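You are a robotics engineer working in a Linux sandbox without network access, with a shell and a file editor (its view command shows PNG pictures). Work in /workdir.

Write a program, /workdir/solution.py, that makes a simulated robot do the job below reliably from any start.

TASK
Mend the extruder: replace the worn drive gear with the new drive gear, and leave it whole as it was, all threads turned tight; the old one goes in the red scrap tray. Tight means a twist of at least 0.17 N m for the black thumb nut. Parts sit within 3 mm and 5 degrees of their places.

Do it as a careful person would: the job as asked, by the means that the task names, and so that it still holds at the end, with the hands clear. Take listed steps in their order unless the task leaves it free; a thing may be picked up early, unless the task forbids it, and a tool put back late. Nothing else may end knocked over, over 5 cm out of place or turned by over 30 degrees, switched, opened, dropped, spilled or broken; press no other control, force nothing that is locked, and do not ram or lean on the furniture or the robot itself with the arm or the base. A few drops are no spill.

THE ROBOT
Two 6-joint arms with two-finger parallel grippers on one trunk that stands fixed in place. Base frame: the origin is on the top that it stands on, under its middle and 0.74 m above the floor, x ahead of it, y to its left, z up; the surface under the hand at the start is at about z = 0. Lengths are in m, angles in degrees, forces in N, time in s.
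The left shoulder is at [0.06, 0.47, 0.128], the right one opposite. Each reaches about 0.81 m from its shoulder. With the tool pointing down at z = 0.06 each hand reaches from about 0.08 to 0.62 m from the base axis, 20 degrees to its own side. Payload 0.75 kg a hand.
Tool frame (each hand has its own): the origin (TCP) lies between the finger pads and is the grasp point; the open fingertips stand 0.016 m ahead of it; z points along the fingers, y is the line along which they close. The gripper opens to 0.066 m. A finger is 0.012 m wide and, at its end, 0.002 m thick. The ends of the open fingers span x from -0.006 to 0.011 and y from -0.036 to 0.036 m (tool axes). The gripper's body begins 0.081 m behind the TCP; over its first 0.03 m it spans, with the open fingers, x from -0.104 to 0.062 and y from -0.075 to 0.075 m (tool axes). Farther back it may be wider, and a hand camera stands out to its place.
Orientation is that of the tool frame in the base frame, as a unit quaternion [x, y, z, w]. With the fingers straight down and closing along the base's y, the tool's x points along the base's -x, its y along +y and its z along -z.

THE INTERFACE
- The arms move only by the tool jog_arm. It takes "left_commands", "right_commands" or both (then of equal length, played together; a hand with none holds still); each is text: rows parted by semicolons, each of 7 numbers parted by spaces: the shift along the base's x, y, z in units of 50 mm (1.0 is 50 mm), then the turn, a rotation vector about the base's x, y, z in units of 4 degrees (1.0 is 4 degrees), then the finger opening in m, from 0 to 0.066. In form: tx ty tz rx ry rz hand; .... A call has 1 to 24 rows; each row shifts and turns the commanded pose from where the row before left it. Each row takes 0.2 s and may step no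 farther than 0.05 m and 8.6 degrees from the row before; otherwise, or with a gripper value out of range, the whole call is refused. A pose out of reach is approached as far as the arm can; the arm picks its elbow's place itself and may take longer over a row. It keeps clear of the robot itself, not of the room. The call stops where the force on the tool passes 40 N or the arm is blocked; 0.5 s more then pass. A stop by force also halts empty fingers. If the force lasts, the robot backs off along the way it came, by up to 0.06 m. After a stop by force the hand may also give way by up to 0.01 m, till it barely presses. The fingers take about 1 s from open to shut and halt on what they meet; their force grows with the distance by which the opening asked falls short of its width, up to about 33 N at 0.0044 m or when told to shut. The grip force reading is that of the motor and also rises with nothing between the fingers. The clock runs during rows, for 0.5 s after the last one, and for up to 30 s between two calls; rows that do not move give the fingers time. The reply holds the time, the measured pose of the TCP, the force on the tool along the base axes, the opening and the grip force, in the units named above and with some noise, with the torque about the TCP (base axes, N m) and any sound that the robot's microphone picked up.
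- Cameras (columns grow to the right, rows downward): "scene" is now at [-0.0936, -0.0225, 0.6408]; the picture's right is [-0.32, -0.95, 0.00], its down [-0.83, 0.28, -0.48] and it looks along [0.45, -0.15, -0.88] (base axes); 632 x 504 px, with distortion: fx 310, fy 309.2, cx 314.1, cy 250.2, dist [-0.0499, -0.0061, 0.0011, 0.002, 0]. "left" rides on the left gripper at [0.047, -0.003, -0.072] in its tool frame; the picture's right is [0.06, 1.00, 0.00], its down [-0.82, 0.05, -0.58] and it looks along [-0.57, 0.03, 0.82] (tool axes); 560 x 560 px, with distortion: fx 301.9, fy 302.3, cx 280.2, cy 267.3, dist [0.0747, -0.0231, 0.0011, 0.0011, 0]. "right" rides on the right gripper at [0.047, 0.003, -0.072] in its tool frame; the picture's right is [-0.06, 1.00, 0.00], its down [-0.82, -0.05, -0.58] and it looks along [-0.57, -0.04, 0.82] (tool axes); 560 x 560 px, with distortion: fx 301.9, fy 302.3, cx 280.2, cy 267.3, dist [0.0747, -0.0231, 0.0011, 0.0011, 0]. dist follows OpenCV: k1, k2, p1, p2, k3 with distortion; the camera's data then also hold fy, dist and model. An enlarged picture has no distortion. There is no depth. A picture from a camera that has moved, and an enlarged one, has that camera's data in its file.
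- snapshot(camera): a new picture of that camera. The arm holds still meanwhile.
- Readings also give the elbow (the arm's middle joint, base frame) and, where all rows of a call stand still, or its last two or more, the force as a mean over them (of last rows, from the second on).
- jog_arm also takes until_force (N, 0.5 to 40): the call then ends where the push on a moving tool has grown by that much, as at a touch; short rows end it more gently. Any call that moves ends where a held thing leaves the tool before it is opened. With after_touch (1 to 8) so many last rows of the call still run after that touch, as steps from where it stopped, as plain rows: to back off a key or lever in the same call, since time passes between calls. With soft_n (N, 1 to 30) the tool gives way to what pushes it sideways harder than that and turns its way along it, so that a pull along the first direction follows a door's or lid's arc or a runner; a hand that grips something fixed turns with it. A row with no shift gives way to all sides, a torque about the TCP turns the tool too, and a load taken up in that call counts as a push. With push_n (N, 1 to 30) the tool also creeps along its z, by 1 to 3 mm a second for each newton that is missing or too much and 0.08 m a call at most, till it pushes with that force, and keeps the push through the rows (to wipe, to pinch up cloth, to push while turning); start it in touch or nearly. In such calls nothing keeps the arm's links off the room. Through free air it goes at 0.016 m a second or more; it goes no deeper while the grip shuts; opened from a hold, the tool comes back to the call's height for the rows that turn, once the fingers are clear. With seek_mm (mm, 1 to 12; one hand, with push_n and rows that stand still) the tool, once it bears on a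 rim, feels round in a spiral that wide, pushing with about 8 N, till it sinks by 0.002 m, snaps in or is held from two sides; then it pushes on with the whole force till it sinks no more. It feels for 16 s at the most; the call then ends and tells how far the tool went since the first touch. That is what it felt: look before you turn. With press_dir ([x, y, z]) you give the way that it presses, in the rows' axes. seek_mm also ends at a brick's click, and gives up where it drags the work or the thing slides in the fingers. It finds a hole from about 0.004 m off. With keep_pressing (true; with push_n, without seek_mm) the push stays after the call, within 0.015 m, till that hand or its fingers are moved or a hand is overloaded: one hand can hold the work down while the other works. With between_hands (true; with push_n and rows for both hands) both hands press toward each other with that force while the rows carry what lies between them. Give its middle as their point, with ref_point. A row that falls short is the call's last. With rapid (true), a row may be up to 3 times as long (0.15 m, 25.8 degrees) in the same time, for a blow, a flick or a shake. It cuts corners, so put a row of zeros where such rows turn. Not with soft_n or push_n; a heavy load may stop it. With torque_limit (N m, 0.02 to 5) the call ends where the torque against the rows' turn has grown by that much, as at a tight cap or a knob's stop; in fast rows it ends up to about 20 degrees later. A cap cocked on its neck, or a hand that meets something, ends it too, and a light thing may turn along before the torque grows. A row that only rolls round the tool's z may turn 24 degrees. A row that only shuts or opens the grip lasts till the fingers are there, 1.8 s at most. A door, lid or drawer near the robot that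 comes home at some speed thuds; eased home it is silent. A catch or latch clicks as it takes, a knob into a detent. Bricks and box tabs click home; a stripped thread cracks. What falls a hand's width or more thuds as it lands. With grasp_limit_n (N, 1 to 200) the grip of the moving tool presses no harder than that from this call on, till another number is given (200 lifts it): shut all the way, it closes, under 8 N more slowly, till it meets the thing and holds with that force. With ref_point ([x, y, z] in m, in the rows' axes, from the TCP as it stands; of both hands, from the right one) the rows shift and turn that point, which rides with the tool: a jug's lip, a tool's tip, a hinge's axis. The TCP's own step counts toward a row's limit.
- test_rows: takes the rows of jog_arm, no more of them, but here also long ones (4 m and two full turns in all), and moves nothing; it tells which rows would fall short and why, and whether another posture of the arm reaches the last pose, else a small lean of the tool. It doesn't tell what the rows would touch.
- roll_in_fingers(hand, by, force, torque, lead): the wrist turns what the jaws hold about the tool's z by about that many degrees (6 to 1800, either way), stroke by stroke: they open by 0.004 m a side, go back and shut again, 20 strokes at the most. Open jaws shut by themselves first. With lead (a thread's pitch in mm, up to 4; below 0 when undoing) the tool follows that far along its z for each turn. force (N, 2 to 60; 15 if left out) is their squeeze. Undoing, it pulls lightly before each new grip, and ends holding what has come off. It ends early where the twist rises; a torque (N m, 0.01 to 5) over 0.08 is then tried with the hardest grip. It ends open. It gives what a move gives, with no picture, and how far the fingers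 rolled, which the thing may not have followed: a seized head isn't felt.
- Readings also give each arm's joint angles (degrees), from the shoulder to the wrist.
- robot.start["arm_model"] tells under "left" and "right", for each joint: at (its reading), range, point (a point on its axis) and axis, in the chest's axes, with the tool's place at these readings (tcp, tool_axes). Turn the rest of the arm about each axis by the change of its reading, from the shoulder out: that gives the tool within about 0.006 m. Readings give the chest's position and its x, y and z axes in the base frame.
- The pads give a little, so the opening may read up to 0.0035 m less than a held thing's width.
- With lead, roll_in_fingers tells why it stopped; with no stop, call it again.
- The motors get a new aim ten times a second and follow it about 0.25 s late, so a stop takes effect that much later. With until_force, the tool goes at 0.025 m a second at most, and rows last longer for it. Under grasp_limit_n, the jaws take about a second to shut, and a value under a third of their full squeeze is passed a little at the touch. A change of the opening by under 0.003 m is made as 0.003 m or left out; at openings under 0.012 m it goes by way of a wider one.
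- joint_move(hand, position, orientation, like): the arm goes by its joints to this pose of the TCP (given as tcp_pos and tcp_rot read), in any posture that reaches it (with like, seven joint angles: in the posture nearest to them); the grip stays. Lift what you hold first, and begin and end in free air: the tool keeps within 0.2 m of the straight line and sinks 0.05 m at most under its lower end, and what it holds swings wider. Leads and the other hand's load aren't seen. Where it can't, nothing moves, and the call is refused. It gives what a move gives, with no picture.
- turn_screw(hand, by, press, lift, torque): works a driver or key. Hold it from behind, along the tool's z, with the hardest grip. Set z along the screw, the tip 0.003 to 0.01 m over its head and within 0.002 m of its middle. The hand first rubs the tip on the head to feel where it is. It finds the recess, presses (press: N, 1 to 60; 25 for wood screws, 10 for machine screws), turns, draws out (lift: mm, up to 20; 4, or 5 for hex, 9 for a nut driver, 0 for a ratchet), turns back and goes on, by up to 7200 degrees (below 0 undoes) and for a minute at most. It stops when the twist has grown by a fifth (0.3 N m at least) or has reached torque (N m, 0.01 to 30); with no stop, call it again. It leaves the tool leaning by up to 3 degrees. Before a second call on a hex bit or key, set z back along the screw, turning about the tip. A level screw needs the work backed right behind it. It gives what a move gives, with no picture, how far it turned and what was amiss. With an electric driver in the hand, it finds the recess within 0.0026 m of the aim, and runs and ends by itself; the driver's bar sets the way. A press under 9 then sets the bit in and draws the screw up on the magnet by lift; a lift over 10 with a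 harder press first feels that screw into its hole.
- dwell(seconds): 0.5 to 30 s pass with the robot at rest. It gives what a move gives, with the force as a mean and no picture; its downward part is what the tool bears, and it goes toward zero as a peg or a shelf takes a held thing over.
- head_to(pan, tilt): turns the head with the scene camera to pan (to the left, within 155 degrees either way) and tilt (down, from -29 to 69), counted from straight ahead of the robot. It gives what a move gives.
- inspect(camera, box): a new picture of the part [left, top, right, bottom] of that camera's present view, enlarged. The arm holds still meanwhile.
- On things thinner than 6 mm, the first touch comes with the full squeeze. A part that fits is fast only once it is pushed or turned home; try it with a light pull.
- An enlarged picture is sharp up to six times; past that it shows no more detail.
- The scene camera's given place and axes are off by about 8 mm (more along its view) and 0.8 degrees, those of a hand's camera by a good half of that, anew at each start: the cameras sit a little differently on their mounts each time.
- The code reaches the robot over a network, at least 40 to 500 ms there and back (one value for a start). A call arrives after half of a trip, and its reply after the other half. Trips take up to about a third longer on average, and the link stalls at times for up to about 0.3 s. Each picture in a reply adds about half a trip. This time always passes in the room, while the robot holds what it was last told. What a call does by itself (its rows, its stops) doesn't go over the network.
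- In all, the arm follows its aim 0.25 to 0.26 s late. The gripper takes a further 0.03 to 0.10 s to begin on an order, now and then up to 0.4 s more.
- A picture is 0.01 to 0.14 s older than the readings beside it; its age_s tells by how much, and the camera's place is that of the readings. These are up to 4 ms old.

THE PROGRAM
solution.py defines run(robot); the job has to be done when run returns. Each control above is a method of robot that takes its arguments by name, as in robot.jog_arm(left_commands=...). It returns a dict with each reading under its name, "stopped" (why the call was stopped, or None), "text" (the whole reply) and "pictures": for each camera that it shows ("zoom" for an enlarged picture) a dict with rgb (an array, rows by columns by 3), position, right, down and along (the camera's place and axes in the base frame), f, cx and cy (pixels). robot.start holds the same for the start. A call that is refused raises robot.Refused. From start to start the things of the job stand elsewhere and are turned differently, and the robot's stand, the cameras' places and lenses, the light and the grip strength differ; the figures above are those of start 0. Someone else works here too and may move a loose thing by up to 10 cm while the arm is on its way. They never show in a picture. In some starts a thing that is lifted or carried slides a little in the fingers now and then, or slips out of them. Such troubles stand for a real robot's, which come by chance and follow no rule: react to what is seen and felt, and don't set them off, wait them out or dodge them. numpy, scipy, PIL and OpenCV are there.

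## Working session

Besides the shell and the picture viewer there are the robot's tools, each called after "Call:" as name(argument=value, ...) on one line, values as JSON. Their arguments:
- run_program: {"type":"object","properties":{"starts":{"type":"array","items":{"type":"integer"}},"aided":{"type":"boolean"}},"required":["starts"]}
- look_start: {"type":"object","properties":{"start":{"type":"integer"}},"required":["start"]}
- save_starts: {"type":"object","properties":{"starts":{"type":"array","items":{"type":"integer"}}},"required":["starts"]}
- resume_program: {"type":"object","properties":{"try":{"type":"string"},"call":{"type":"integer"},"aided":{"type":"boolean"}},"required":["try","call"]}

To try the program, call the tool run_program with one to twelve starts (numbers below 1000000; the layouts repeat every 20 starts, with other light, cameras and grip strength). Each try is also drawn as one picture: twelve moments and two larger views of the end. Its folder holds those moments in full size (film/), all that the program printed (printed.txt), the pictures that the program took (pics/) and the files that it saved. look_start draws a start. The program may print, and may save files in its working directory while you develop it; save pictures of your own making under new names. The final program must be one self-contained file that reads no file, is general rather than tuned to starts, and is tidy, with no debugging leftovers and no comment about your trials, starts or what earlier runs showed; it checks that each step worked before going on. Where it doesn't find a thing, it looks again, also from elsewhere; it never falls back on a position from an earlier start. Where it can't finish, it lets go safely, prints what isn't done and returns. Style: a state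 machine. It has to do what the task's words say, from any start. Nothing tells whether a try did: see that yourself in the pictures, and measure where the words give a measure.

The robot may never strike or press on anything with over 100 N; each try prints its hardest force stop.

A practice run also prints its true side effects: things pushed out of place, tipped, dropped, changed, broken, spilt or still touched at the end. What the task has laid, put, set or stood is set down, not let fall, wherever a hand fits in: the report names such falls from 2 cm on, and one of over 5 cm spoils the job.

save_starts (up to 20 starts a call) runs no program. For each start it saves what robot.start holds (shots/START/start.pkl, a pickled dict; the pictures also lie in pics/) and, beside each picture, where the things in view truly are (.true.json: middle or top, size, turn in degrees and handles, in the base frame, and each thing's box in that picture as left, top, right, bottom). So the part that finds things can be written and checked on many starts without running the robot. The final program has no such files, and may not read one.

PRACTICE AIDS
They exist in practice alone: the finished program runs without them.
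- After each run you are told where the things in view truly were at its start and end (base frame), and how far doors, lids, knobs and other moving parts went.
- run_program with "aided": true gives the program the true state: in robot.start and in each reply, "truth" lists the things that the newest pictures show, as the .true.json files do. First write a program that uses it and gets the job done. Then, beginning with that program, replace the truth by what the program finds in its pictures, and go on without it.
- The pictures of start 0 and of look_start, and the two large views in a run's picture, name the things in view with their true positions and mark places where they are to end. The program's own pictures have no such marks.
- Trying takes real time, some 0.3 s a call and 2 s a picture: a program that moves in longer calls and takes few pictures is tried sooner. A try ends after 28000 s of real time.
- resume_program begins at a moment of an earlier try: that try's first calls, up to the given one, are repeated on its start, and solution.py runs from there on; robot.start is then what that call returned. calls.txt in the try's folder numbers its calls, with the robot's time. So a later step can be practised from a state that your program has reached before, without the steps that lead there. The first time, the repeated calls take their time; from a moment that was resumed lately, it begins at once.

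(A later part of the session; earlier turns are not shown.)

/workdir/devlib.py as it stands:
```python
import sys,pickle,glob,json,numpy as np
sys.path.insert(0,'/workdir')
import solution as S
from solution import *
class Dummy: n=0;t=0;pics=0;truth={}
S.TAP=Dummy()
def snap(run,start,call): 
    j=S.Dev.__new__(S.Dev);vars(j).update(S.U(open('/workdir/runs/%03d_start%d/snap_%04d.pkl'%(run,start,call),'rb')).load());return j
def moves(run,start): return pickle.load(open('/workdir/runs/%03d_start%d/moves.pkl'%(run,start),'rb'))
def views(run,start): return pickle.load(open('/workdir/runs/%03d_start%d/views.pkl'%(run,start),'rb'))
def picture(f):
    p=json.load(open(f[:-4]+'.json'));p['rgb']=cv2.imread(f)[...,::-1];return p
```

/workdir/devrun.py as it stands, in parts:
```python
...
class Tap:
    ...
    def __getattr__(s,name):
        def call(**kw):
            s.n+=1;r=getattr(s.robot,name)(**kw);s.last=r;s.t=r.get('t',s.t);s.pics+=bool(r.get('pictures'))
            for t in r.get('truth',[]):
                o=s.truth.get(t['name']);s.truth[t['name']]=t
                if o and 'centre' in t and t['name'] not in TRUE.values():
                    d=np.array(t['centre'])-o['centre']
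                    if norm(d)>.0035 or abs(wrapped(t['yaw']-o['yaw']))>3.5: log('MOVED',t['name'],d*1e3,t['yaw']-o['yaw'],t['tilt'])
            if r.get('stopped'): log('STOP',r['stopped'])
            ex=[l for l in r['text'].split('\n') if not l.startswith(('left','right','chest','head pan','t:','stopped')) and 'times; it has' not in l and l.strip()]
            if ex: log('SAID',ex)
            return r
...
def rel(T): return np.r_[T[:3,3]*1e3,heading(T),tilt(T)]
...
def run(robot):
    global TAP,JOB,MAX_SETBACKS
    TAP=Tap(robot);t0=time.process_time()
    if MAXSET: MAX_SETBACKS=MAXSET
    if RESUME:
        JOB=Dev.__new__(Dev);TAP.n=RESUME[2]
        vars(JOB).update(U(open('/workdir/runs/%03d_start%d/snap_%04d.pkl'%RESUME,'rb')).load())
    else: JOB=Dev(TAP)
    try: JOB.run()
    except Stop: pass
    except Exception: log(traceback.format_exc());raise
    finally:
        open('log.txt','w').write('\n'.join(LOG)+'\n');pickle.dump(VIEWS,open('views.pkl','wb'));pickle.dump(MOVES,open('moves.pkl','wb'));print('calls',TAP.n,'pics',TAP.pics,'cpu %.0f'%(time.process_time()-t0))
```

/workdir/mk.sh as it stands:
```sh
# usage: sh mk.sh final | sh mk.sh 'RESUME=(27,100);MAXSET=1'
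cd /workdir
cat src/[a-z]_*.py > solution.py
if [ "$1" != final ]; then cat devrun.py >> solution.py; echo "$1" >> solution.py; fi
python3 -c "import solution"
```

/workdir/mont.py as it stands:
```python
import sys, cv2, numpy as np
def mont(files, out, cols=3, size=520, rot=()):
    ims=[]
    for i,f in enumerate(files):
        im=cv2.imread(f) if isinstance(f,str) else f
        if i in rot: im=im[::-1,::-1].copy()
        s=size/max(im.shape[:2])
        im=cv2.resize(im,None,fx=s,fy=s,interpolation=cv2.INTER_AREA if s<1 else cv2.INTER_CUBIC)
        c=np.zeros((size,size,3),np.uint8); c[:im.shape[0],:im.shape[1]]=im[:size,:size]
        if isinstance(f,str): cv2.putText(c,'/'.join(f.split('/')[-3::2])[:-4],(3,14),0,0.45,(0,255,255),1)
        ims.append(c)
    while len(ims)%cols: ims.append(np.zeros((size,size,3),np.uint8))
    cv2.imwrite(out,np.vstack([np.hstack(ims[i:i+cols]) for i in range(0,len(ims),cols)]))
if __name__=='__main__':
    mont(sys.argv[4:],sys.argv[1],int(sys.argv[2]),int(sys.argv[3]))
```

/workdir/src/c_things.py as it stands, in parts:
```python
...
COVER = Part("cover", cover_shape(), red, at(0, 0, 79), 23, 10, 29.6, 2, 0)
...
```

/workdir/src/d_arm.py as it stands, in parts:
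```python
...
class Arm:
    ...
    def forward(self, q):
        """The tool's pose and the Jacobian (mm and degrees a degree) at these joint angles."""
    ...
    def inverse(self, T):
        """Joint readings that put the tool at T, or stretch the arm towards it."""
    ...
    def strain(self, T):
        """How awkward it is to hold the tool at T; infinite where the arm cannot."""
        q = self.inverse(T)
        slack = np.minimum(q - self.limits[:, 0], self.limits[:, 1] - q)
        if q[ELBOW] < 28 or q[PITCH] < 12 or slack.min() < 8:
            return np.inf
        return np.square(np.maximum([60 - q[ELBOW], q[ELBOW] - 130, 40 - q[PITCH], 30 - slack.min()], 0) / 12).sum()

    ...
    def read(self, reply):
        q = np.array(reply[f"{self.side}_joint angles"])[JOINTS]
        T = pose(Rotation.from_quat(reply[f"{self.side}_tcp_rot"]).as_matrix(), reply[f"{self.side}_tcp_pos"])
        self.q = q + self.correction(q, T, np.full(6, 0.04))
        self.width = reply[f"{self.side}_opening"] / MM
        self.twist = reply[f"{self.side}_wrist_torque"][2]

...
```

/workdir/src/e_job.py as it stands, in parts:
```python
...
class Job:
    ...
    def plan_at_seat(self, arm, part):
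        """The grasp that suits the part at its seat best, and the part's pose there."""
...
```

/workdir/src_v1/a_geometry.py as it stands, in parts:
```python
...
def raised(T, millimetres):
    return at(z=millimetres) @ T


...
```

View /workdir/tmp/m.png

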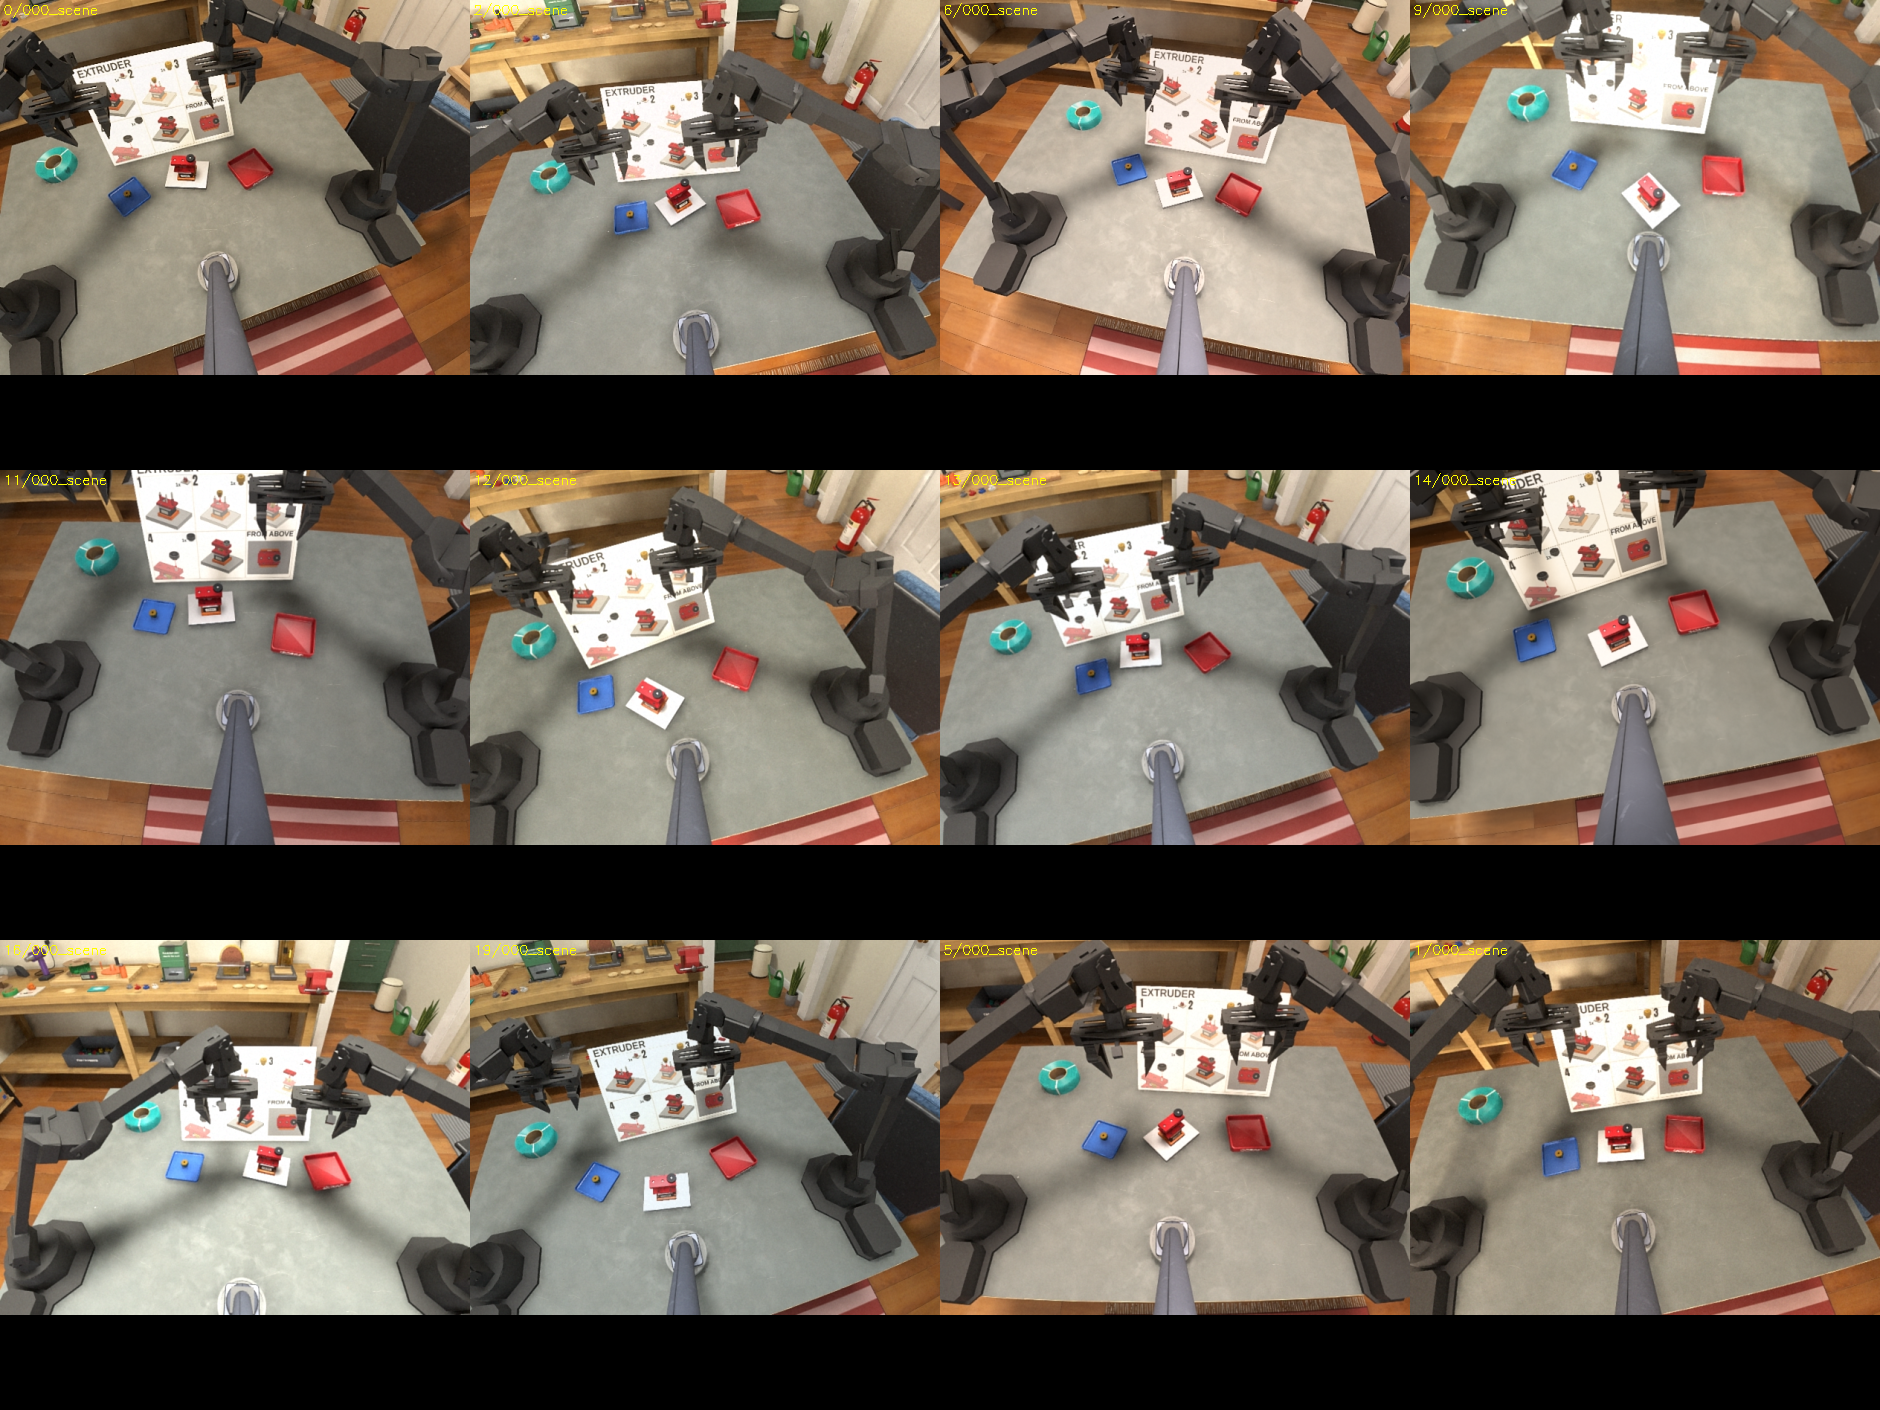

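```bash
cd /workdir && sed -i 's/mont(sys.argv\[4:\]/mont([f for f in sys.argv[4:] if __import__("os").path.exists(f)]/' mont.py && rm tmp/m.png && python3 mont.py tmp/m.png 4 400 runs/037_start0/v0201_cover.jpg runs/037_start0/v0208_cover.jpg runs/037_start2/v0019_body.jpg runs/037_start2/v0022_body.jpg runs/037_start5/v0223_body.jpg runs/037_start5/v0224_cover.jpg runs/037_start5/v0293_cover.jpg runs/037_start5/v0218_cover.jpg && ls -la tmp/m.png
```

```text
-rw-r--r-- 1 agent agent 1307543 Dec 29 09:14 tmp/m.png
```

View /workdir/tmp/m.png

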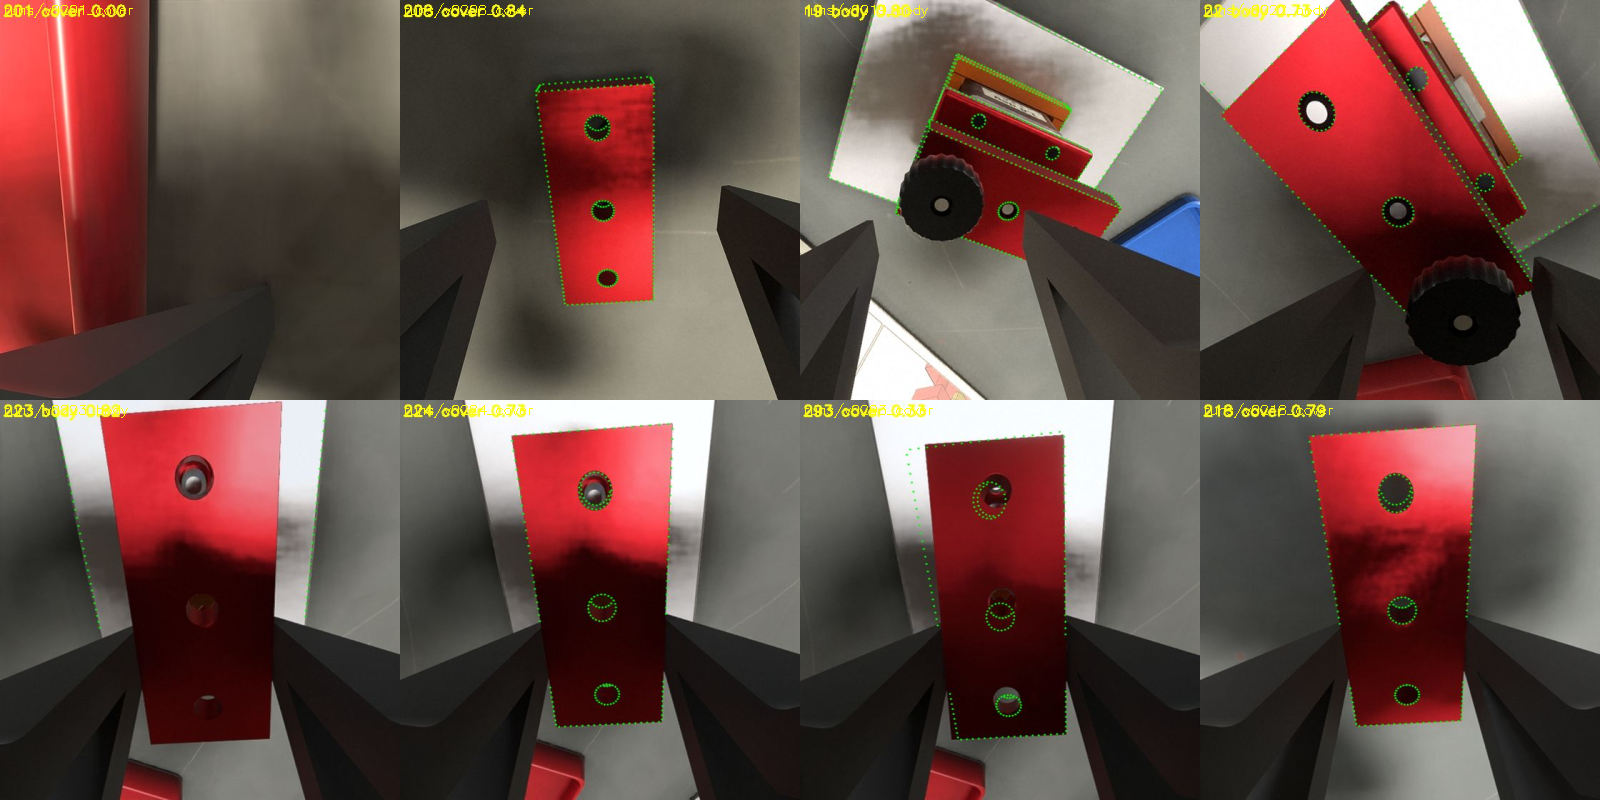

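```bash
cd /workdir && cat > t4.py <<'E'
from devlib import *
j=snap(37,0,199);a=j.right
print('q',a.q,rel(a.pose),'lim',a.limits.T)
G,seat=j.plan_at_seat(a,COVER);T=j.places[COVER]
print(rel(T),G[:3,3]*1e3,a.inverse(raised(T@G,45)),a.strain(T@G))
for m in moves(37,0):
    if 198<=m['n']<=208: print(m['n'],m['side'],m['q0'],'->',m['way'][-1],'got',m['q'],len(m['way']))
print()
for m in moves(37,2):
    if 18<=m['n']<=24 or 33<=m['n']<=40: print(m['n'],m['q0'],'want',m['way'][-1]-m['q0'],'got',m['q']-m['q0'],'lead0',m['aim0']-m['q0'],'lead',m['aim']-m['q'],m['lag'][[1,2,7,8]],m['w'],m['J'][:3]@(m['q']-m['q0']))
E
python3 t4.py; cat runs/037_start0/calls.txt | sed -n 198,203p
```

```text
q [ 31.97 -18.8  114.18  -2.95  84.    29.71] [ 283.39 -339.44  205.05   14.21  179.31] lim [[-175. -104.    2. -175. -105. -175.]
 [ 175.   70.  178.  175.  126.  175.]]
[ 360.06 -338.84    1.98 -149.78    0.71] [ 6.5  0.  18. ] [ 24.75   1.6  121.45  -2.4   56.3   -8.13] 0.0
198 left [ 52.4   22.55  78.79  26.5   61.41 118.7 ] -> [61.17 32.36 58.4   2.01 82.69  0.03] got [60.82 32.09 58.62  3.42 82.53 -0.99] 16
200 left [60.82 32.09 58.62  3.42 82.53 -0.99] -> [ 69.8   66.1   19.86   2.07  93.94 100.49] got [69.69 63.55 24.21  2.5  92.06 99.69] 16
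202 left [69.69 63.55 24.21  2.5  92.06 99.69] -> [ 69.69  55.09  19.86   2.59 106.37 100.06] got [ 69.63  56.22  19.34   2.78 105.95  99.79] 9
203 left [ 69.63  56.22  19.34   2.78 105.95  99.79] -> [ 30.25 -19.52 115.4    2.03  82.57  30.52] got [ 30.1  -20.1  114.27   2.7   82.69  30.09] 15
207 right [ 31.97 -18.8  114.18  -2.95  84.    29.71] -> [ 24.93   2.01 120.92  -2.7   57.1   -7.79] got [ 24.96   2.01 121.44  -2.57  57.56  -7.69] 8

18 [54.73 32.07 59.88  3.92 79.15 -2.09] want [ -2.15   9.41 -15.48  -0.49  16.11   2.14] got [ -2.14   8.81 -15.31  -0.02  15.83   1.99] lead0 [ 0.15 -0.69  0.29 -0.51 -1.03  0.66] lead [ 0.09 -1.39  0.05 -0.63 -0.76  0.29] [-0.67 -0.11  1.32  0.34] 36.1 [ 12.76 -17.19  -2.97]
20 [52.59 40.88 44.57  3.9  94.98 -0.1 ] want [-0.07  0.82  4.19 -0.27 -4.01  0.15] got [-0.07  0.97  4.82  0.02 -4.61  0.2 ] lead0 [ 0.09 -1.39  0.05 -0.63 -0.76  0.29] lead [ 0.02  0.7  -0.34 -0.61 -0.37  0.15] [-0.34 -0.07  1.19  0.36] 36.1 [ -0.52  -1.61 -34.36]
23 [ 52.93  42.    49.48   2.83  90.98 148.7 ] want [-0.54 -0.52 -0.39  1.02 -0.08  1.22] got [-0.32 -0.01 -0.4   0.19  0.71  0.49] lead0 [-0.39  0.56 -0.43  0.48 -0.98  1.48] lead [-0.3  -2.08 -0.54  0.43 -1.65  0.89] [-0.56 -0.18  1.01  0.37] 37.5 [ 1.27 -2.2   2.28]
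24 [ 52.61  41.99  49.08   3.02  91.69 149.19] want [-0.22 -0.51  0.01  0.83 -0.79  0.72] got [-0.01 -0.01 -0.51 -0.02 -0.31  1.01] lead0 [-0.3  -2.08 -0.54  0.43 -1.65  0.89] lead [0. 0. 0. 0. 0. 0.] [-0.78 -0.4   1.08  0.51] 35.0 [1.89 2.19 2.63]
34 [52.71 44.33 38.67  3.5  99.04  0.  ] want [-0.22 -2.15  9.17  0.17 -7.31  0.05] got [-0.1  -0.27  6.72  0.   -4.94  0.18] lead0 [ 0.18 -4.37  7.26 -0.64 -6.12  0.16] lead [ 0.05 -4.19  5.79 -0.51 -5.37  0.06] [-1.21  2.85  1.09  0.49] 35.0 [ -2.76  -5.03 -32.27]
37 [ 52.67  41.3   51.16   3.29  89.36 148.29] want [-0.31  0.   -1.79  0.65  1.15  1.63] got [ 0.01 -1.    1.73  0.01 -1.68  0.31] lead0 [-0.01 -1.42  0.01 -0.29 -0.63  1.8 ] lead [-0.21 -0.86 -1.01  0.01 -0.17  1.5 ] [-1.85  3.    1.09  0.49] 38.1 [-0.2  -0.12  0.3 ]
38 [ 52.68  40.3   52.89   3.3   87.68 148.6 ] want [-0.32  1.3  -4.07  0.64  3.33  1.32] got [-0.06  0.63 -1.19  0.2   1.09  0.3 ] lead0 [-0.21 -0.86 -1.01  0.01 -0.17  1.5 ] lead [-0.32  0.22 -1.21  0.05 -0.23  1.69] [-1.52  2.21  1.08  0.54] 38.1 [0.1  0.35 0.32]
39 [ 52.62  40.94  51.7    3.5   88.78 148.9 ] want [-0.26  0.66 -2.88  0.44  2.23  1.02] got [-0.07  0.05 -0.42  0.08  0.21  0.71] lead0 [-0.32  0.22 -1.21  0.05 -0.23  1.69] lead [-0.36 -0.29 -1.42  0.1  -0.07  1.28] [-1.87  1.65  0.97  0.62] 37.8 [0.77 0.43 1.76]
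40 [ 52.55  40.99  51.28   3.58  88.99 149.6 ] want [-0.19  0.62 -2.46  0.36  2.02  0.32] got [-0.15  0.01 -1.68  0.14  0.51  1.3 ] lead0 [-0.36 -0.29 -1.42  0.1  -0.07  1.28] lead [0. 0. 0. 0. 0. 0.] [-2.12  1.25  0.94  0.64] 36.7 [3.27 2.78 8.75]
198 413.7 s jog_arm
199 414.1 s inspect
200 419.3 s jog_arm
201 419.7 s inspect
202 423.2 s jog_arm
203 427.8 s jog_arm
```

```bash
cd /workdir && cat > t4.py <<'E'
from devlib import *
for m in moves(37,2):
    if m['side']=='right' and m['n']<=35: print(m['n'],m['q'][:5],'err',(m['q']-m['way'][-1])[:5],'lead',(m['aim']-m['q'])[:5],m['lag'][[1,2,7,8]],m['w'],'dxyz',m['J'][:3]@(m['q']-m['way'][-1]))
E
python3 t4.py; sed -n 22,35p runs/037_start2/calls.txt
```

```text
2 [ 30.13 -20.06 114.05   0.41  85.36] err [-0.43 -0.84 -1.13  0.38  1.27] lead [ 0.43 -0.16  0.93 -0.38 -1.27] [-1.   -0.2   1.15  0.3 ] 66.10000000000001 dxyz [-0.82 -1.15  9.6 ]
6 [55.32 31.57 54.2   0.51 90.07] err [-0.28 -0.28  1.24  0.51 -0.18] lead [ 0.38  0.41 -0.73 -0.58 -0.47] [0.13 0.5  1.15 0.3 ] 40.0 dxyz [-1.33 -3.24 -4.21]
8 [55.27 23.34 76.91  2.59 60.99] err [ 0.28  0.74  0.11 -0.91 -0.37] lead [-0.03 -0.68 -0.19  0.65 -0.54] [ 0.06 -0.08  1.15  0.3 ] 40.0 dxyz [ 0.65  0.59 -7.23]
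10 [54.75 19.01 84.88  4.29 52.28] err [ 0.03 -0.3   0.15  0.73  0.1 ] lead [ 0.14  0.74  0.07 -0.69 -0.85] [-0.71 -0.09  1.15  0.3 ] 40.0 dxyz [-2.46  0.51  1.77]
12 [54.69 19.14 84.2   4.79 53.48] err [-0.05  0.13  0.29  0.51 -0.1 ] lead [ 0.12 -0.76 -0.66 -0.63 -0.7 ] [-0.63 -0.14  1.34  0.24] 40.0 dxyz [-1.29 -0.19 -2.81]
13 [54.78 32.02 59.18  2.99 80.48] err [ 0.01  0.37 -0.72 -0.48  0.93] lead [ 0.07 -0.98  0.49  0.25 -1.72] [-0.61 -0.23  1.32  0.31] 40.0 dxyz [ 0.92 -1.3   0.1 ]
16 [54.73 32.07 59.88  3.92 79.15] err [-0.04  0.05 -0.15  0.45 -0.04] lead [ 0.15 -0.69  0.29 -0.51 -1.03] [-0.64 -0.16  1.33  0.31] 40.0 dxyz [-0.55  1.24  0.51]
18 [52.59 40.88 44.57  3.9  94.98] err [ 0.01 -0.6   0.18  0.47 -0.28] lead [ 0.09 -1.39  0.05 -0.63 -0.76] [-0.67 -0.11  1.32  0.34] 36.1 dxyz [-1.15  1.27  4.81]
20 [52.52 41.85 49.4   3.92 90.37] err [-0.    0.15  0.63  0.29 -0.6 ] lead [ 0.02  0.7  -0.34 -0.61 -0.37] [-0.34 -0.07  1.19  0.36] 36.1 dxyz [-0.94  0.42 -4.67]
23 [52.61 41.99 49.08  3.02 91.69] err [ 0.22  0.51 -0.01 -0.83  0.79] lead [-0.3  -2.08 -0.54  0.43 -1.65] [-0.56 -0.18  1.01  0.37] 37.5 dxyz [-1.13 -2.84 -4.74]
24 [52.6  41.98 48.57  3.   91.38] err [ 0.21  0.51 -0.52 -0.85  0.48] lead [0. 0. 0. 0. 0.] [-0.78 -0.4   1.08  0.51] 35.0 dxyz [ 0.77 -0.63 -2.18]
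25 [52.58 42.39 39.69  3.   97.7 ] err [-0.02 -0.28 -0.84  0.01 -1.03] lead [-0.01  0.58 -0.07 -0.14 -0.09] [-0.78 -0.4   1.08  0.51] 35.0 dxyz [3.64 4.54 7.06]
26 [ 29.31 -18.14 112.82   4.6   87.78] err [-0.76  1.   -2.39  1.1   2.65] lead [ 0.76 -1.51  2.77 -1.27 -2.84] [-0.5   0.38  1.1   0.49] 35.0 dxyz [1.26 1.26 8.37]
30 [54.56 32.92 57.67  3.4  82.27] err [-0.21  0.96 -2.45 -0.07  3.17] lead [ 0.44 -2.    4.54 -0.65 -5.14] [-1.04  1.62  1.09  0.47] 35.0 dxyz [ 0.6  -2.89  3.53]
32 [52.71 44.33 38.67  3.5  99.04] err [ 0.18  2.38 -4.89 -0.05  3.12] lead [ 0.18 -4.37  7.26 -0.64 -6.12] [-0.9   1.9   1.09  0.47] 35.0 dxyz [0.89 3.58 2.65]
34 [52.61 44.07 45.38  3.5  94.1 ] err [ 0.12  1.89 -2.45 -0.16  2.37] lead [ 0.05 -4.19  5.79 -0.51 -5.37] [-1.21  2.85  1.09  0.49] 35.0 dxyz [-0.78 -0.19 -4.97]
22 52.3 s inspect
23 54.3 s jog_arm
24 55.4 s jog_arm
25 57.3 s jog_arm
26 62.1 s jog_arm
27 63.3 s head_to
28 63.5 s snapshot
29 63.8 s inspect
30 69.5 s jog_arm
31 69.7 s inspect
32 72.3 s jog_arm
33 72.5 s inspect
34 74.5 s jog_arm
35 77.4 s jog_arm
```

```bash
cd /workdir && python3 - <<'E'
def sub(f,a,b):
    s=open(f).read();assert a in s,(f,a);open(f,'w').write(s.replace(a,b,1))
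sub('/workdir/devrun.py',"            if r.get('stopped'): log","            TEXTS.append('#%d %s %s\\n%s'%(s.n,name,kw,r['text']))\n            if r.get('stopped'): log")
sub('/workdir/devrun.py',"LOG=[];","LOG=[];TEXTS=[];")
sub('/workdir/devrun.py',"open('log.txt','w')","open('texts.txt','w').write('\\n'.join(TEXTS));open('log.txt','w')")
E
sh mk.sh 'MAXSET=2;RESUME=(37,2,24);STOP="unscrew";VERBOSE=1'
```

```text
(no output)
```

Call:
resume_program(try="037_start2", call=24, aided=true)

```text
start 2: the program ran to its end; ended at 64 s after 5 calls; force stops 0; side effects: none; picture: runs/038_start2/film.png
truly, at the start (base frame, m): extruder middle [0.366, -0.007, 0.051], turned -63.0 degrees; new drive gear middle [0.348, 0.146, 0.016], turned -88.0 degrees; extruder cover middle [0.366, -0.007, 0.084], turned -63.0 degrees; black thumb nut middle [0.377, -0.028, 0.096], turned -63.0 degrees; worn drive gear middle [0.366, -0.007, 0.068], turned -63.0 degrees; scrap top [0.319, -0.178, 0.004], turned -84.0 degrees; blue parts tray middle [0.348, 0.146, 0.006], turned -88.0 degrees; red scrap tray middle [0.319, -0.178, 0.013], turned -84.0 degrees; extruder leaflet middle [0.581, -0.024, 0.133], turned -93.0 degrees; teal refill coil middle [0.55, 0.42, 0.018], turned -172.0 degrees
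truly, at the end (base frame, m): extruder middle [0.366, -0.007, 0.051], turned -63.0 degrees; new drive gear middle [0.348, 0.146, 0.016], turned -88.0 degrees; extruder cover middle [0.366, -0.007, 0.084], turned -64.0 degrees; black thumb nut middle [0.377, -0.028, 0.096], turned -64.0 degrees; worn drive gear middle [0.366, -0.007, 0.068], turned -63.0 degrees; scrap top [0.319, -0.178, 0.004], turned -84.0 degrees; red scrap tray middle [0.319, -0.178, 0.013], turned -84.0 degrees; blue parts tray middle [0.348, 0.146, 0.006], turned -88.0 degrees; teal refill coil middle [0.55, 0.42, 0.018], turned -172.0 degrees; extruder leaflet middle [0.581, -0.024, 0.133], turned -93.0 degrees
24 survey
29 calls 29 pics 2 cpu 3
```

```bash
cd /workdir && head -42 runs/038_start2/texts.txt | cut -c1-1300; cat runs/038_start2/log.txt | cut -c1-200;  cat > t4.py <<'E'
from devlib import *
j=snap(37,2,24);a=j.right
print(a.command[:3,3]*1e3,a.forward(a.q)[0][:3,3]*1e3,a.aim,a.q)
j=snap(38,2,29);a=j.right
print(a.command[:3,3]*1e3,a.forward(a.q)[0][:3,3]*1e3,a.forward(a.aim)[0][:3,3]*1e3,a.aim,a.q)
E
python3 t4.py
```

```text
#25 jog_arm {'right_commands': '0.0980 0.1020 0.0360 0.3200 -0.2900 -0.1300 0.0360;-0.0020 -0.0020 0.2360 -0.0000 0.0000 0.0300 0.0360;-0.0020 -0.0020 0.2360 -0.0000 -0.0000 0.0400 0.0360;-0.0000 -0.0040 0.2360 -0.0000 -0.0100 0.0400 0.0360;0.0000 0.0000 0.0000 0.0000 0.0000 0.0000 0.0360;0.0000 0.0000 0.0000 0.0000 0.0000 0.0000 0.0360'}
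t: 57.3
left_tcp_pos: [0.2792, 0.3408, 0.21]
left_tcp_rot: [-0.001, 1.0, -0.006, 0.006]
left_wrist_force: [0.9, -0.2, 0.9]
left_mean force: [1.05, -0.82, -0.03]
left_wrist_torque: [-0.02, 0.01, 0.03]
left_opening: 0.0661
left_grasp_force: 0.1
left_joint angles: [30.3, -20.3, 0.0, 114.2, 0.3, 85.2, 30.3]
left_elbow: [0.0191, 0.4941, 0.4302]
right_tcp_pos: [0.3824, -0.0316, 0.1519]
right_tcp_rot: [0.753, 0.658, -0.003, -0.025]
right_wrist_force: [-18.4, -23.9, -8.8]
right_mean force: [-17.43, -23.31, -8.6]
right_wrist_torque: [0.29, -0.13, 0.03]
right_opening: 0.035
right_grasp_force: 0.1
right_joint angles: [52.6, 42.4, 0.0, 39.6, 2.9, 97.8, 150.7]
right_elbow: [0.2099, -0.274, 0.309]
right joints allow a turn about the tool's z of: [20.0, -320.0]
chest position: [-0.0002, -0.0001, 0.128]
chest axes: [[1.0, 0.0, 0.0], [0.0, 1.0, 0.0], [0.0, 0.0, 1.0]]
head pan, tilt: [-0.1, 62.0]
#26 jog_arm {'right_commands': '-0.0240 -0.0600 0.3180 0.2500 -0.2100 -0.0700 0.0360;-0.1480 -0.3860 0.0480 0.0300 -0.0500 1.4800 0.0360;-0.1460 -0.3820 0.0500 0.0400 -0.0500 1.5100 0.0360;-0.1440 -0.3840 0.0480 0.0300 -0.0600 1.5100 0.0360;-0.1440 -0.3820 0.0500 0.0400 -0.0500 1.5200 0.0360;-0.1440 -0.3800 0.0500 0.0400 -0.0600 1.5200 0.0360;-0.1440 -0.3800 0.0500 0.0400 -0.0500 1.5300 0.0360;-0.1420 -0.3800 0.0500 0.0500 -0.0600 1.5300 0.0360;-0.1420 -0.3780 0.0500 0.0500 -0.0500 1.5400 0.0360;-0.1440 -0.3780 0.0500 0.0500 -0.0600 1.5400 0.0360;-0.1420 -0.3760 0.0500 0.0600 -0.0600 1.5400 0.0360;-0.1400 -0.3740 0.0500 0.0600 -0.0600 1.5500 0.0360;-0.1420 -0.3740 0.0500 0.0600 -0.0600 1.5400 0.0360;-0.1400 -0.3740 0.0520 0.0700 -0.0700 1.5500 0.0360;-0.1400 -0.3720 0.0500 0.0700 -0.0700 1.5500 0.0360;-0.1380 -0.3700 0.0500 0.0700 -0.0700 1.5600 0.0360;-0.1360 -0.3680 0.0520 0.0700 -0.0800 1.5500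 0.0360;0.0520 0.0400 -0.0460 -0.0700 0.1300 0.0300 0.0360;0.0000 0.0000 0.0000 -0.0000 -0.0000 0.0000 0.0360;0.0000 0.0000 0.0000 0.0000 0.0000 0.0000 0.0360;0.0000 0.0000 0.0000 0.0000 0.0000 0.0000 0.0360'}
t: 62.2
left_tcp_pos: [0.2792, 0.3408, 0.2101]
left_tcp_rot: [-0.001, 1.0, -0.006, 0.006]
left_wrist_force: [1.0, -1.4, 0.9]
left_mean force: [0.75, -0.47, -0.03]
left_wrist_torque: [-0.02, 0.01, 0.02]
left_opening: 0.0661
left_grasp_force: 0.0
left_joint angles: [30.3, -20.3, 0.0, 114.2, 0.3, 85.2, 30.3]
left_elbow: [0.018, 0.4938, 0.4301]
right_tcp_pos: [0.2728, -0.3316, 0.2082]
right_tcp_rot: [-0.004, 0.999, 0.023, -0.04]
right_wrist_force: [7.9, 6.3, 5.1]
right_mean force: [7.76, 5.84, 3.95]
right_wrist_torque: [0.07, -0.13, -0.06]
right_opening: 0.035
right_grasp_force: 0.0
  24     0 == survey 
  25    57      mv 1 want [ 0.    0.69 -8.04 -0.    7.35] got [ 0.01  0.42 -9.   -0.09  6.39] lead [-0.04  0.57  0.05 -0.05 -0.16] lag [-0.47  0.42  1.1   0.49]
  26    62      mv 1 want [-22.53 -61.54  75.64   0.59 -12.63] got [-23.19 -60.4   73.14   1.7   -9.75] lead [ 0.64 -1.62  2.91 -1.21 -3.09] lag [-1.08  2.26  1.09  0.48]
  28    63 SAID ['taken']
  29    63  scene [374.93 -15.65   0.   -64.76   0.  ] ([0.366, -0.007, 0.051], -63.0, 0)
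  29    63  leaflet [[ 0.49 -0.03  0.  ]] ([0.581, -0.024, 0.133], -93.0, 0)
  29    63 == unscrew 
[378.47 -36.23 108.99] [378.47 -36.23 108.99] [ 52.6   41.98  48.57   3.    91.38 150.2 ] [ 52.6   41.98  48.57   3.    91.38 150.2 ]
[ 270.77 -334.43  199.79] [ 272.82 -331.61  208.19] [ 270.81 -334.39  199.82] [ 30.06 -19.62 115.62   3.39  84.93  29.27] [ 29.42 -18.   112.71   4.6   88.01  28.69]
```

```bash
cd /workdir && cat > t4.py <<'E'
from devlib import *
for run,st,n0 in((37,0,350),(36,3,315)):
  for m in moves(run,st):
    if m['n']>=n0: print(m['n'],m['side'][0],int(m['free']),'want',(m['way'][-1]-m['q0'])[[0,1,2,4]],'got',(m['q']-m['q0'])[[0,1,2,4]],'lead0',(m['aim0']-m['q0'])[[0,1,2,4]],'lead',(m['aim']-m['q'])[[0,1,2,4]],m['lag'][[1,2,7,8]])
E
python3 t4.py; sed -n '/== tighten/,$p' runs/037_start0/log.txt | grep -E 'grip|spin|STOP' | cut -c1-170
```

```text
350 r 0 want [ 0.  0. -0.  0.] got [-0.    0.01  0.   -0.  ] lead0 [-0.17 -0.25 -0.23 -0.72] lead [-0.08 -1.2   0.68 -1.83] [-1.19  0.68  1.1   0.14]
354 r 1 want [ 0.    1.96 -2.86  3.46] got [-0.01  1.83 -2.55  3.13] lead0 [ 0.02 -1.11  0.75 -1.84] lead [-0.07  0.03  0.23 -1.5 ] [-1.19  0.68  1.1   0.14]
356 r 0 want [ 0.    0.    0.87 -1.02] got [-0.   -0.02  0.03 -0.06] lead0 [-0.07 -0.44  1.03 -2.23] lead [-0.06 -1.15  1.53 -2.65] [-1.16  0.55  1.1   0.14]
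358 r 0 want [-0.  0. -0.  0.] got [-0.08 -0.2   0.36 -0.43] lead0 [0. 0. 0. 0.] lead [ 0.01 -0.96  0.19 -1.25] [-1.16  0.55  1.1   0.14]
362 r 1 want [ 0.54  0.86 -1.46  2.65] got [ 0.09  0.17 -1.03  1.38] lead0 [ 0.21 -0.9   0.21 -0.1 ] lead [ 0.51  0.62 -0.02 -0.41] [-1.16  0.55  1.1   0.14]
363 r 1 want [ 0.45  0.68 -0.43  1.27] got [ 0.39  0.29 -0.01  0.29] lead0 [ 0.51  0.62 -0.02 -0.41] lead [0.4  0.75 0.03 0.07] [-0.74  0.58  1.1   0.14]
364 r 1 want [ 0.06  0.39 -0.42  0.98] got [0.01 0.26 0.02 0.54] lead0 [0.4  0.75 0.03 0.07] lead [ 0.4   0.66 -0.06 -0.08] [-0.57  0.52  1.1   0.14]
369 r 0 want [ 0.  0. -0.  0.] got [-0.    0.01  0.   -0.01] lead0 [ 0.29  0.61  0.02 -0.18] lead [ 0.25 -0.59  0.4  -0.4 ] [-0.58  0.4   1.1   0.14]
371 r 1 want [-0.   -0.64 -5.54  6.19] got [ 0.02 -0.4  -5.44  5.87] lead0 [ 0.24 -0.57  0.4  -0.41] lead [ 0.23 -1.92  0.16 -0.1 ] [-0.58  0.4   1.1   0.14]
372 r 1 want [ 0.36  0.   -0.39 -4.59] got [ 0.72 -0.01 -0.37 -4.28] lead0 [ 0.23 -1.92  0.16 -0.1 ] lead [-0.12 -0.81  0.36 -0.61] [-0.82  0.39  1.11  0.14]
374 r 1 want [-30.43 -51.2   55.84   0.39] got [-28.87 -51.69  54.58   1.18] lead0 [-0.12 -0.81  0.36 -0.61] lead [-1.36 -0.33  1.59 -1.2 ] [-0.81  0.33  1.11  0.14]
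317 l 1 want [ 0.32 -0.   -0.64  0.87] got [ 0.52 -0.04 -0.19  0.38] lead0 [-0.22 -0.5  -0.   -1.25] lead [-0.29 -0.88 -0.16 -0.97] [-0.92  0.57  1.24  0.28]
318 l 1 want [-0.2  -0.   -0.38  0.41] got [-0.22 -0.   -0.23  0.37] lead0 [-0.29 -0.88 -0.16 -0.97] lead [-0.45 -0.89 -0.02 -1.25] [-0.89  0.41  1.24  0.28]
320 l 0 want [-0.    0.    0.35 -0.47] got [-0.03 -0.01  0.04 -0.04] lead0 [-0.39 -0.88  0.02 -1.29] lead [-0.32 -0.87  0.94 -1.72] [-0.89  0.35  1.24  0.28]
330 l 1 want [ 0.   -1.37 -4.69  6.06] got [-0.15 -1.76 -4.47  4.87] lead0 [-0.15 -0.08  0.15 -0.4 ] lead [-0.2  -1.74 -0.14 -0.11] [-0.89  0.35  1.24  0.28]
331 l 1 want [-2.92  0.    0.28  1.41] got [-3.31  0.01  0.31  1.11] lead0 [-0.2  -1.74 -0.14 -0.11] lead [ 0.2  -0.71  0.45 -0.22] [-0.7   0.48  1.24  0.28]
333 l 1 want [-41.61 -39.74  37.43   2.82] got [-41.25 -40.39  36.84   3.01] lead0 [ 0.2  -0.71  0.45 -0.22] lead [-0.38 -0.05  1.09 -0.58] [-0.69  0.5   1.24  0.28]
 293   599  grip 23.70 5.80 [ 1.26  0.   20.3 ] [ 320.67   -5.32    1.18 -110.52    0.31] ([0.316, -0.004, 0.051], -110.0, 0)
 295   605    spin -300.00 roll -149.51 F [ -9.2 -17.2  -1.6] tw 0.07 w 23.50
 305   626  grip 23.70 5.12 [ 1.11  0.   22.78] [ 320.56   -5.42    0.95 -110.48    0.3 ] ([0.316, -0.004, 0.051], -110.0, 0)
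 307   632    spin -300.00 roll -149.60 F [ -6.1 -11.7   0.6] tw 0.08 w 23.70
 314   647  grip 23.00 4.35 [ 1.17  0.   21.63] [ 320.76   -5.24    1.16 -110.49    0.32] ([0.316, -0.004, 0.051], -110.0, 0)
 316   652    spin -300.00 roll -149.41 F [-5.2 -9.4  0.4] tw 0.11 w 22.80
 321   664  grip 23.50 3.39 [ 0.99  0.   22.92] [ 320.58   -5.31    1.09 -110.49    0.36] ([0.316, -0.004, 0.051], -110.0, 0)
 323   670    spin -300.00 roll -150.10 F [ -5.2 -12.9  -2.9] tw 0.06 w 22.80
 330   682  grip 23.70 2.69 [ 1.25  0.   22.01] [ 320.5    -5.71    0.83 -110.55    0.27] ([0.316, -0.004, 0.051], -110.0, 0)
 332   689    spin -300.00 roll -149.99 F [-2.7 -7.2  0.2] tw 0.08 w 23.20
 338   700  grip 23.70 1.82 [ 0.31  0.   21.46] [ 320.72   -5.45    0.96 -110.53    0.28] ([0.316, -0.004, 0.051], -110.0, 0)
 341   714    spin -300.00 roll -149.71 F [ -5.2 -11.6  -4.5] tw 0.07 w 23.70
 346   725  grip 23.00 0.96 [-0.24  0.   23.75] [ 320.79   -5.49    1.   -110.48    0.25] ([0.316, -0.004, 0.051], -110.0, 0)
 349   738    spin -300.00 roll -149.80 F [ -6.9 -13.2  -2.1] tw 0.08 w 22.80
 355   749  grip 23.70 0.16 [ 0.29  0.   20.97] [ 320.53   -5.65    0.88 -110.48    0.23] ([0.316, -0.004, 0.051], -110.0, 0)
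 357   756 STOP stopped in row 17 (right hand): the torque grew by the amount asked; the commanded pose is now the measured one
 357   756    spin -300.00 roll 21.69 F [1.  1.6 0.4] tw -0.24 w 22.80
 365   768  grip 23.00 0.56 [ 1.6   0.   20.43] [ 320.48   -4.89    0.47 -110.67    0.51] ([0.316, -0.004, 0.051], -110.0, 0)
 366   769    spin -4 roll 52.39 F [2.4 1.5 4.5] tw 0.28 w 23.00
 367   770    spin -4 roll 48.60 F [3.  2.8 6.7] tw 0.38 w 23.00
 368   772    spin -4 roll 44.70 F [ 0.9 -1.7  3.8] tw 0.42 w 23.00
```

```bash
cd /workdir && for s in 5 1; do sed -n '/== unscrew/,/== park/p' runs/037_start$s/log.txt | grep -E 'grip|spin|STOP|settle|push' | cut -c1-150; echo; done
```

```text
  26    54    settle [0.36 0.04 0.23]
  27    55  grip 22.90 0 [ 0.97  0.   21.24] [280.83  -5.24   1.   -47.94   0.24] ([0.281, 0.001, 0.051], -47.0, 0)
  28    59    spin 300.00 roll 149.89 F [-5.5 -9.7  0.2] tw -0.08 w 22.90
  29    60    push [ 0.2   0.41 -0.03] F [ -7.8 -18.1  -7.6] tw 0.01 w 22.90
  33    68    settle [ 0.15 -0.41 -0.93]
  34    69  grip 23.70 0.49 [ 0.57  0.   22.39] [280.89  -6.27   1.03 -48.84   0.2 ] ([0.281, 0.0, 0.051], -48.0, 0)
  35    72    spin 300.00 roll 149.20 F [ -8.5 -16.4  -7.2] tw -0.08 w 23.70
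  36    74    push [-0.38  0.14  0.31] F [-10.1 -18.6  -6.3] tw -0.03 w 23.70
  40    81    settle [-0.46 -0.57 -0.18]
  41    82  grip 23.90 1.32 [ 0.2   0.   21.71] [280.36  -9.18   0.77 -50.87   0.19] ([0.281, -0.003, 0.051], -50.0, 0)
  42    86    spin 300.00 roll 149.70 F [-12.3 -22.2 -11.6] tw -0.09 w 23.90
  43    88    push [-0.36  0.2   0.34] F [ -8.8 -16.4  -4.7] tw -0.04 w 23.70
  47    95    settle [ 0.28 -0.54 -1.05]
  48    96  grip 22.90 2.20 [-0.08  0.   22.61] [280.03 -12.14   0.73 -52.63   0.25] ([0.28, -0.006, 0.051], -52.0, 0)
  49   100    spin 300.00 roll 149.80 F [ -8.1 -16.3  -6.9] tw -0.07 w 22.90
  50   101    push [-0.19  0.5   0.31] F [-1.7 -5.  -0.7] tw -0.06 w 22.90
  53   107    settle [-0.3  -0.3   1.22]
  54   109  grip 23.70 3.20 [ 0.05  0.   20.59] [278.64 -15.75   0.61 -55.43   0.33] ([0.279, -0.009, 0.051], -54.0, 0)
  55   113    spin 300.00 roll 149.70 F [ -8.4 -15.3  -4.8] tw -0.06 w 23.40
  56   114    push [-0.08  0.09 -0.06] F [ -7.7 -12.6  -2.7] tw -0.05 w 23.40
  60   121    settle [ 0.52  0.13 -0.15]
  61   122  grip 23.90 3.97 [ 0.67  0.   21.75] [278.84 -15.54   0.7  -55.45   0.23] ([0.279, -0.009, 0.051], -54.0, 0)
  62   126    spin 300.00 roll 149.80 F [ -8.5 -15.9  -7.5] tw -0.09 w 23.90
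  63   127    push [-0.01  0.03  0.11] F [-1.7 -5.2 -0.2] tw 0.01 w 23.90
  68   136    settle [-0.17 -0.26 -1.43]
  69   137  grip 22.90 4.79 [-0.17  0.   23.13] [277.5  -18.84   0.82 -57.87   0.28] ([0.278, -0.012, 0.051], -57.0, 0)
  70   141    spin 300.00 roll 150.00 F [ -7.  -11.7  -6.7] tw -0.11 w 22.90
  71   143    push [-0.49  0.62  0.54] F [-4.9 -8.9 -2. ] tw -0.06 w 22.90
  75   150    settle [ 0.13 -0.25 -1.3 ]
  76   152  grip 23.40 5.67 [ 0.37  0.   22.95] [276.05 -22.41   0.7  -61.02   0.27] ([0.277, -0.016, 0.051], -60.0, 0)
  77   155    spin 300.00 roll 150.00 F [ -5.  -10.8  -6.4] tw -0.04 w 23.40
  78   157    push [ 0.84  0.63 -0.22] F [-5.1 -7.8 -4.3] tw -0.02 w 23.40
  86   167    settle [-0.45  0.34 -1.23]
  87   168  grip 23.70 6.51 [ 3.68  0.   22.82] [276.05 -22.39   0.54 -61.09   0.36] ([0.277, -0.016, 0.051], -60.0, 0)
  88   170    push [-0.16 -0.23  2.41] F [-6.  -9.2 -6.9] tw -0.03 w 23.70
  90   172    push [-0.73 -0.63  2.01] F [-6.2 -8.5 -6.4] tw -0.01 w 23.70

  23    53    settle [-0.51  0.3   0.45]
  24    54  grip 23.80 0 [ 0.67  0.   21.42] [237.08  -0.37   0.61 -95.29   0.11] ([0.238, 0.0, 0.051], -96.0, 0)
  25    58    spin 300.00 roll 149.40 F [ -7.7 -16.9  -5.9] tw -0.07 w 23.80
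  26    59    push [ 0.01 -0.03  0.05] F [-3.3 -8.6 -6.3] tw -0.06 w 23.80
  29    64    settle [ 0.57  0.21 -0.92]
  30    66  grip 23.00 0.52 [ 0.87  0.   22.64] [236.88  -1.05   0.9  -95.14   0.06] ([0.238, -0.001, 0.051], -96.0, 0)
  31    70    spin 300.00 roll 149.80 F [-3.4 -9.6 -4. ] tw -0.14 w 22.70
  32    71    push [ 0.03 -0.03 -0.03] F [-1.8 -5.4 -2.7] tw -0.01 w 22.70
  36    78    settle [-0.08  0.1  -1.91]
  37    79  grip 23.80 1.38 [ 0.61  0.   22.84] [237.09  -1.07   0.79 -95.09   0.1 ] ([0.238, -0.001, 0.051], -96.0, 0)
  38    82    spin 300.00 roll 149.51 F [ 0.  -3.6 -0.4] tw -0.09 w 23.40
  39    84    push [-0.03 -0.13 -0.04] F [ -7.7 -16.7  -9.3] tw -0.01 w 23.40
  44    92    settle [-0.46 -0.58 -0.3 ]
  45    93  grip 23.80 2.32 [-0.17  0.   21.75] [237.9   -2.68   0.76 -96.42   0.11] ([0.239, -0.002, 0.051], -97.0, 0)
  46    97    spin 300.00 roll 149.80 F [ -7.9 -14.   -6.3] tw -0.09 w 23.80
  47    98    push [-0.01  0.08 -0.03] F [-4.2 -9.  -6.7] tw -0.03 w 23.80
  50   103    settle [ 0.05 -0.13  1.62]
  51   105  grip 23.00 3.11 [ 0.28  0.   20.04] [238.5   -3.87   0.77 -97.36   0.12] ([0.24, -0.004, 0.051], -98.0, 0)
  52   109    spin 300.00 roll 149.80 F [ -4.4 -10.2  -3.1] tw -0.10 w 22.70
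  53   110    push [-0.1  0.  -0.1] F [-3.8 -7.3 -5.1] tw 0.02 w 22.70
  58   118    settle [0.76 0.12 0.87]
  59   120  grip 23.80 3.90 [ 0.84  0.   19.87] [237.6   -5.84   0.72 -97.29   0.17] ([0.239, -0.006, 0.051], -98.0, 0)
  60   123    spin 300.00 roll 149.20 F [ -6.4 -13.9  -4.1] tw -0.06 w 22.70
  61   124    push [-0.01 -0.02  0.07] F [ 1.2  5.4 -1.5] tw 0.09 w 22.70
  68   136    settle [0.29 0.61 0.47]
  69   137  grip 23.80 4.72 [ 1.12  0.   21.13] [239.44  -8.94   0.72 -99.92   0.11] ([0.24, -0.009, 0.051], -101.0, 0)
  70   141    spin 300.00 roll 150.00 F [-0.7 -3.4  0.2] tw -0.09 w 23.80
  71   142    push [-0.   -0.   -0.09] F [-3.7 -9.  -1.5] tw -0.01 w 23.80
  77   152    settle [-0.14 -0.56 -0.5 ]
  78   153  grip 23.80 5.52 [ 0.    0.   21.96] [239.92  -8.93   0.9  -99.95   0.07] ([0.24, -0.009, 0.051], -101.0, 0)
  79   157    spin 300.00 roll 149.81 F [-2.8 -2.8 -1. ] tw 0.03 w 23.80
  80   158    push [ 0.09  0.22 -0.39] F [-4.7 -8.4 -4.3] tw -0.04 w 23.80
  86   166    settle [ 0.11  0.2  -0.28]
  87   167  grip 23.80 6.25 [ 3.85  0.   22.04] [239.17  -8.92   0.69 -99.98   0.11] ([0.24, -0.009, 0.051], -101.0, 0)
  88   168    push [-0.31 -0.5   0.62] F [-4.9 -8.6 -6.4] tw 0.01 w 23.80
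  90   170    push [-0.04 -0.46 -0.02] F [-4.5 -9.5 -7.5] tw -0.01 w 23.80
```

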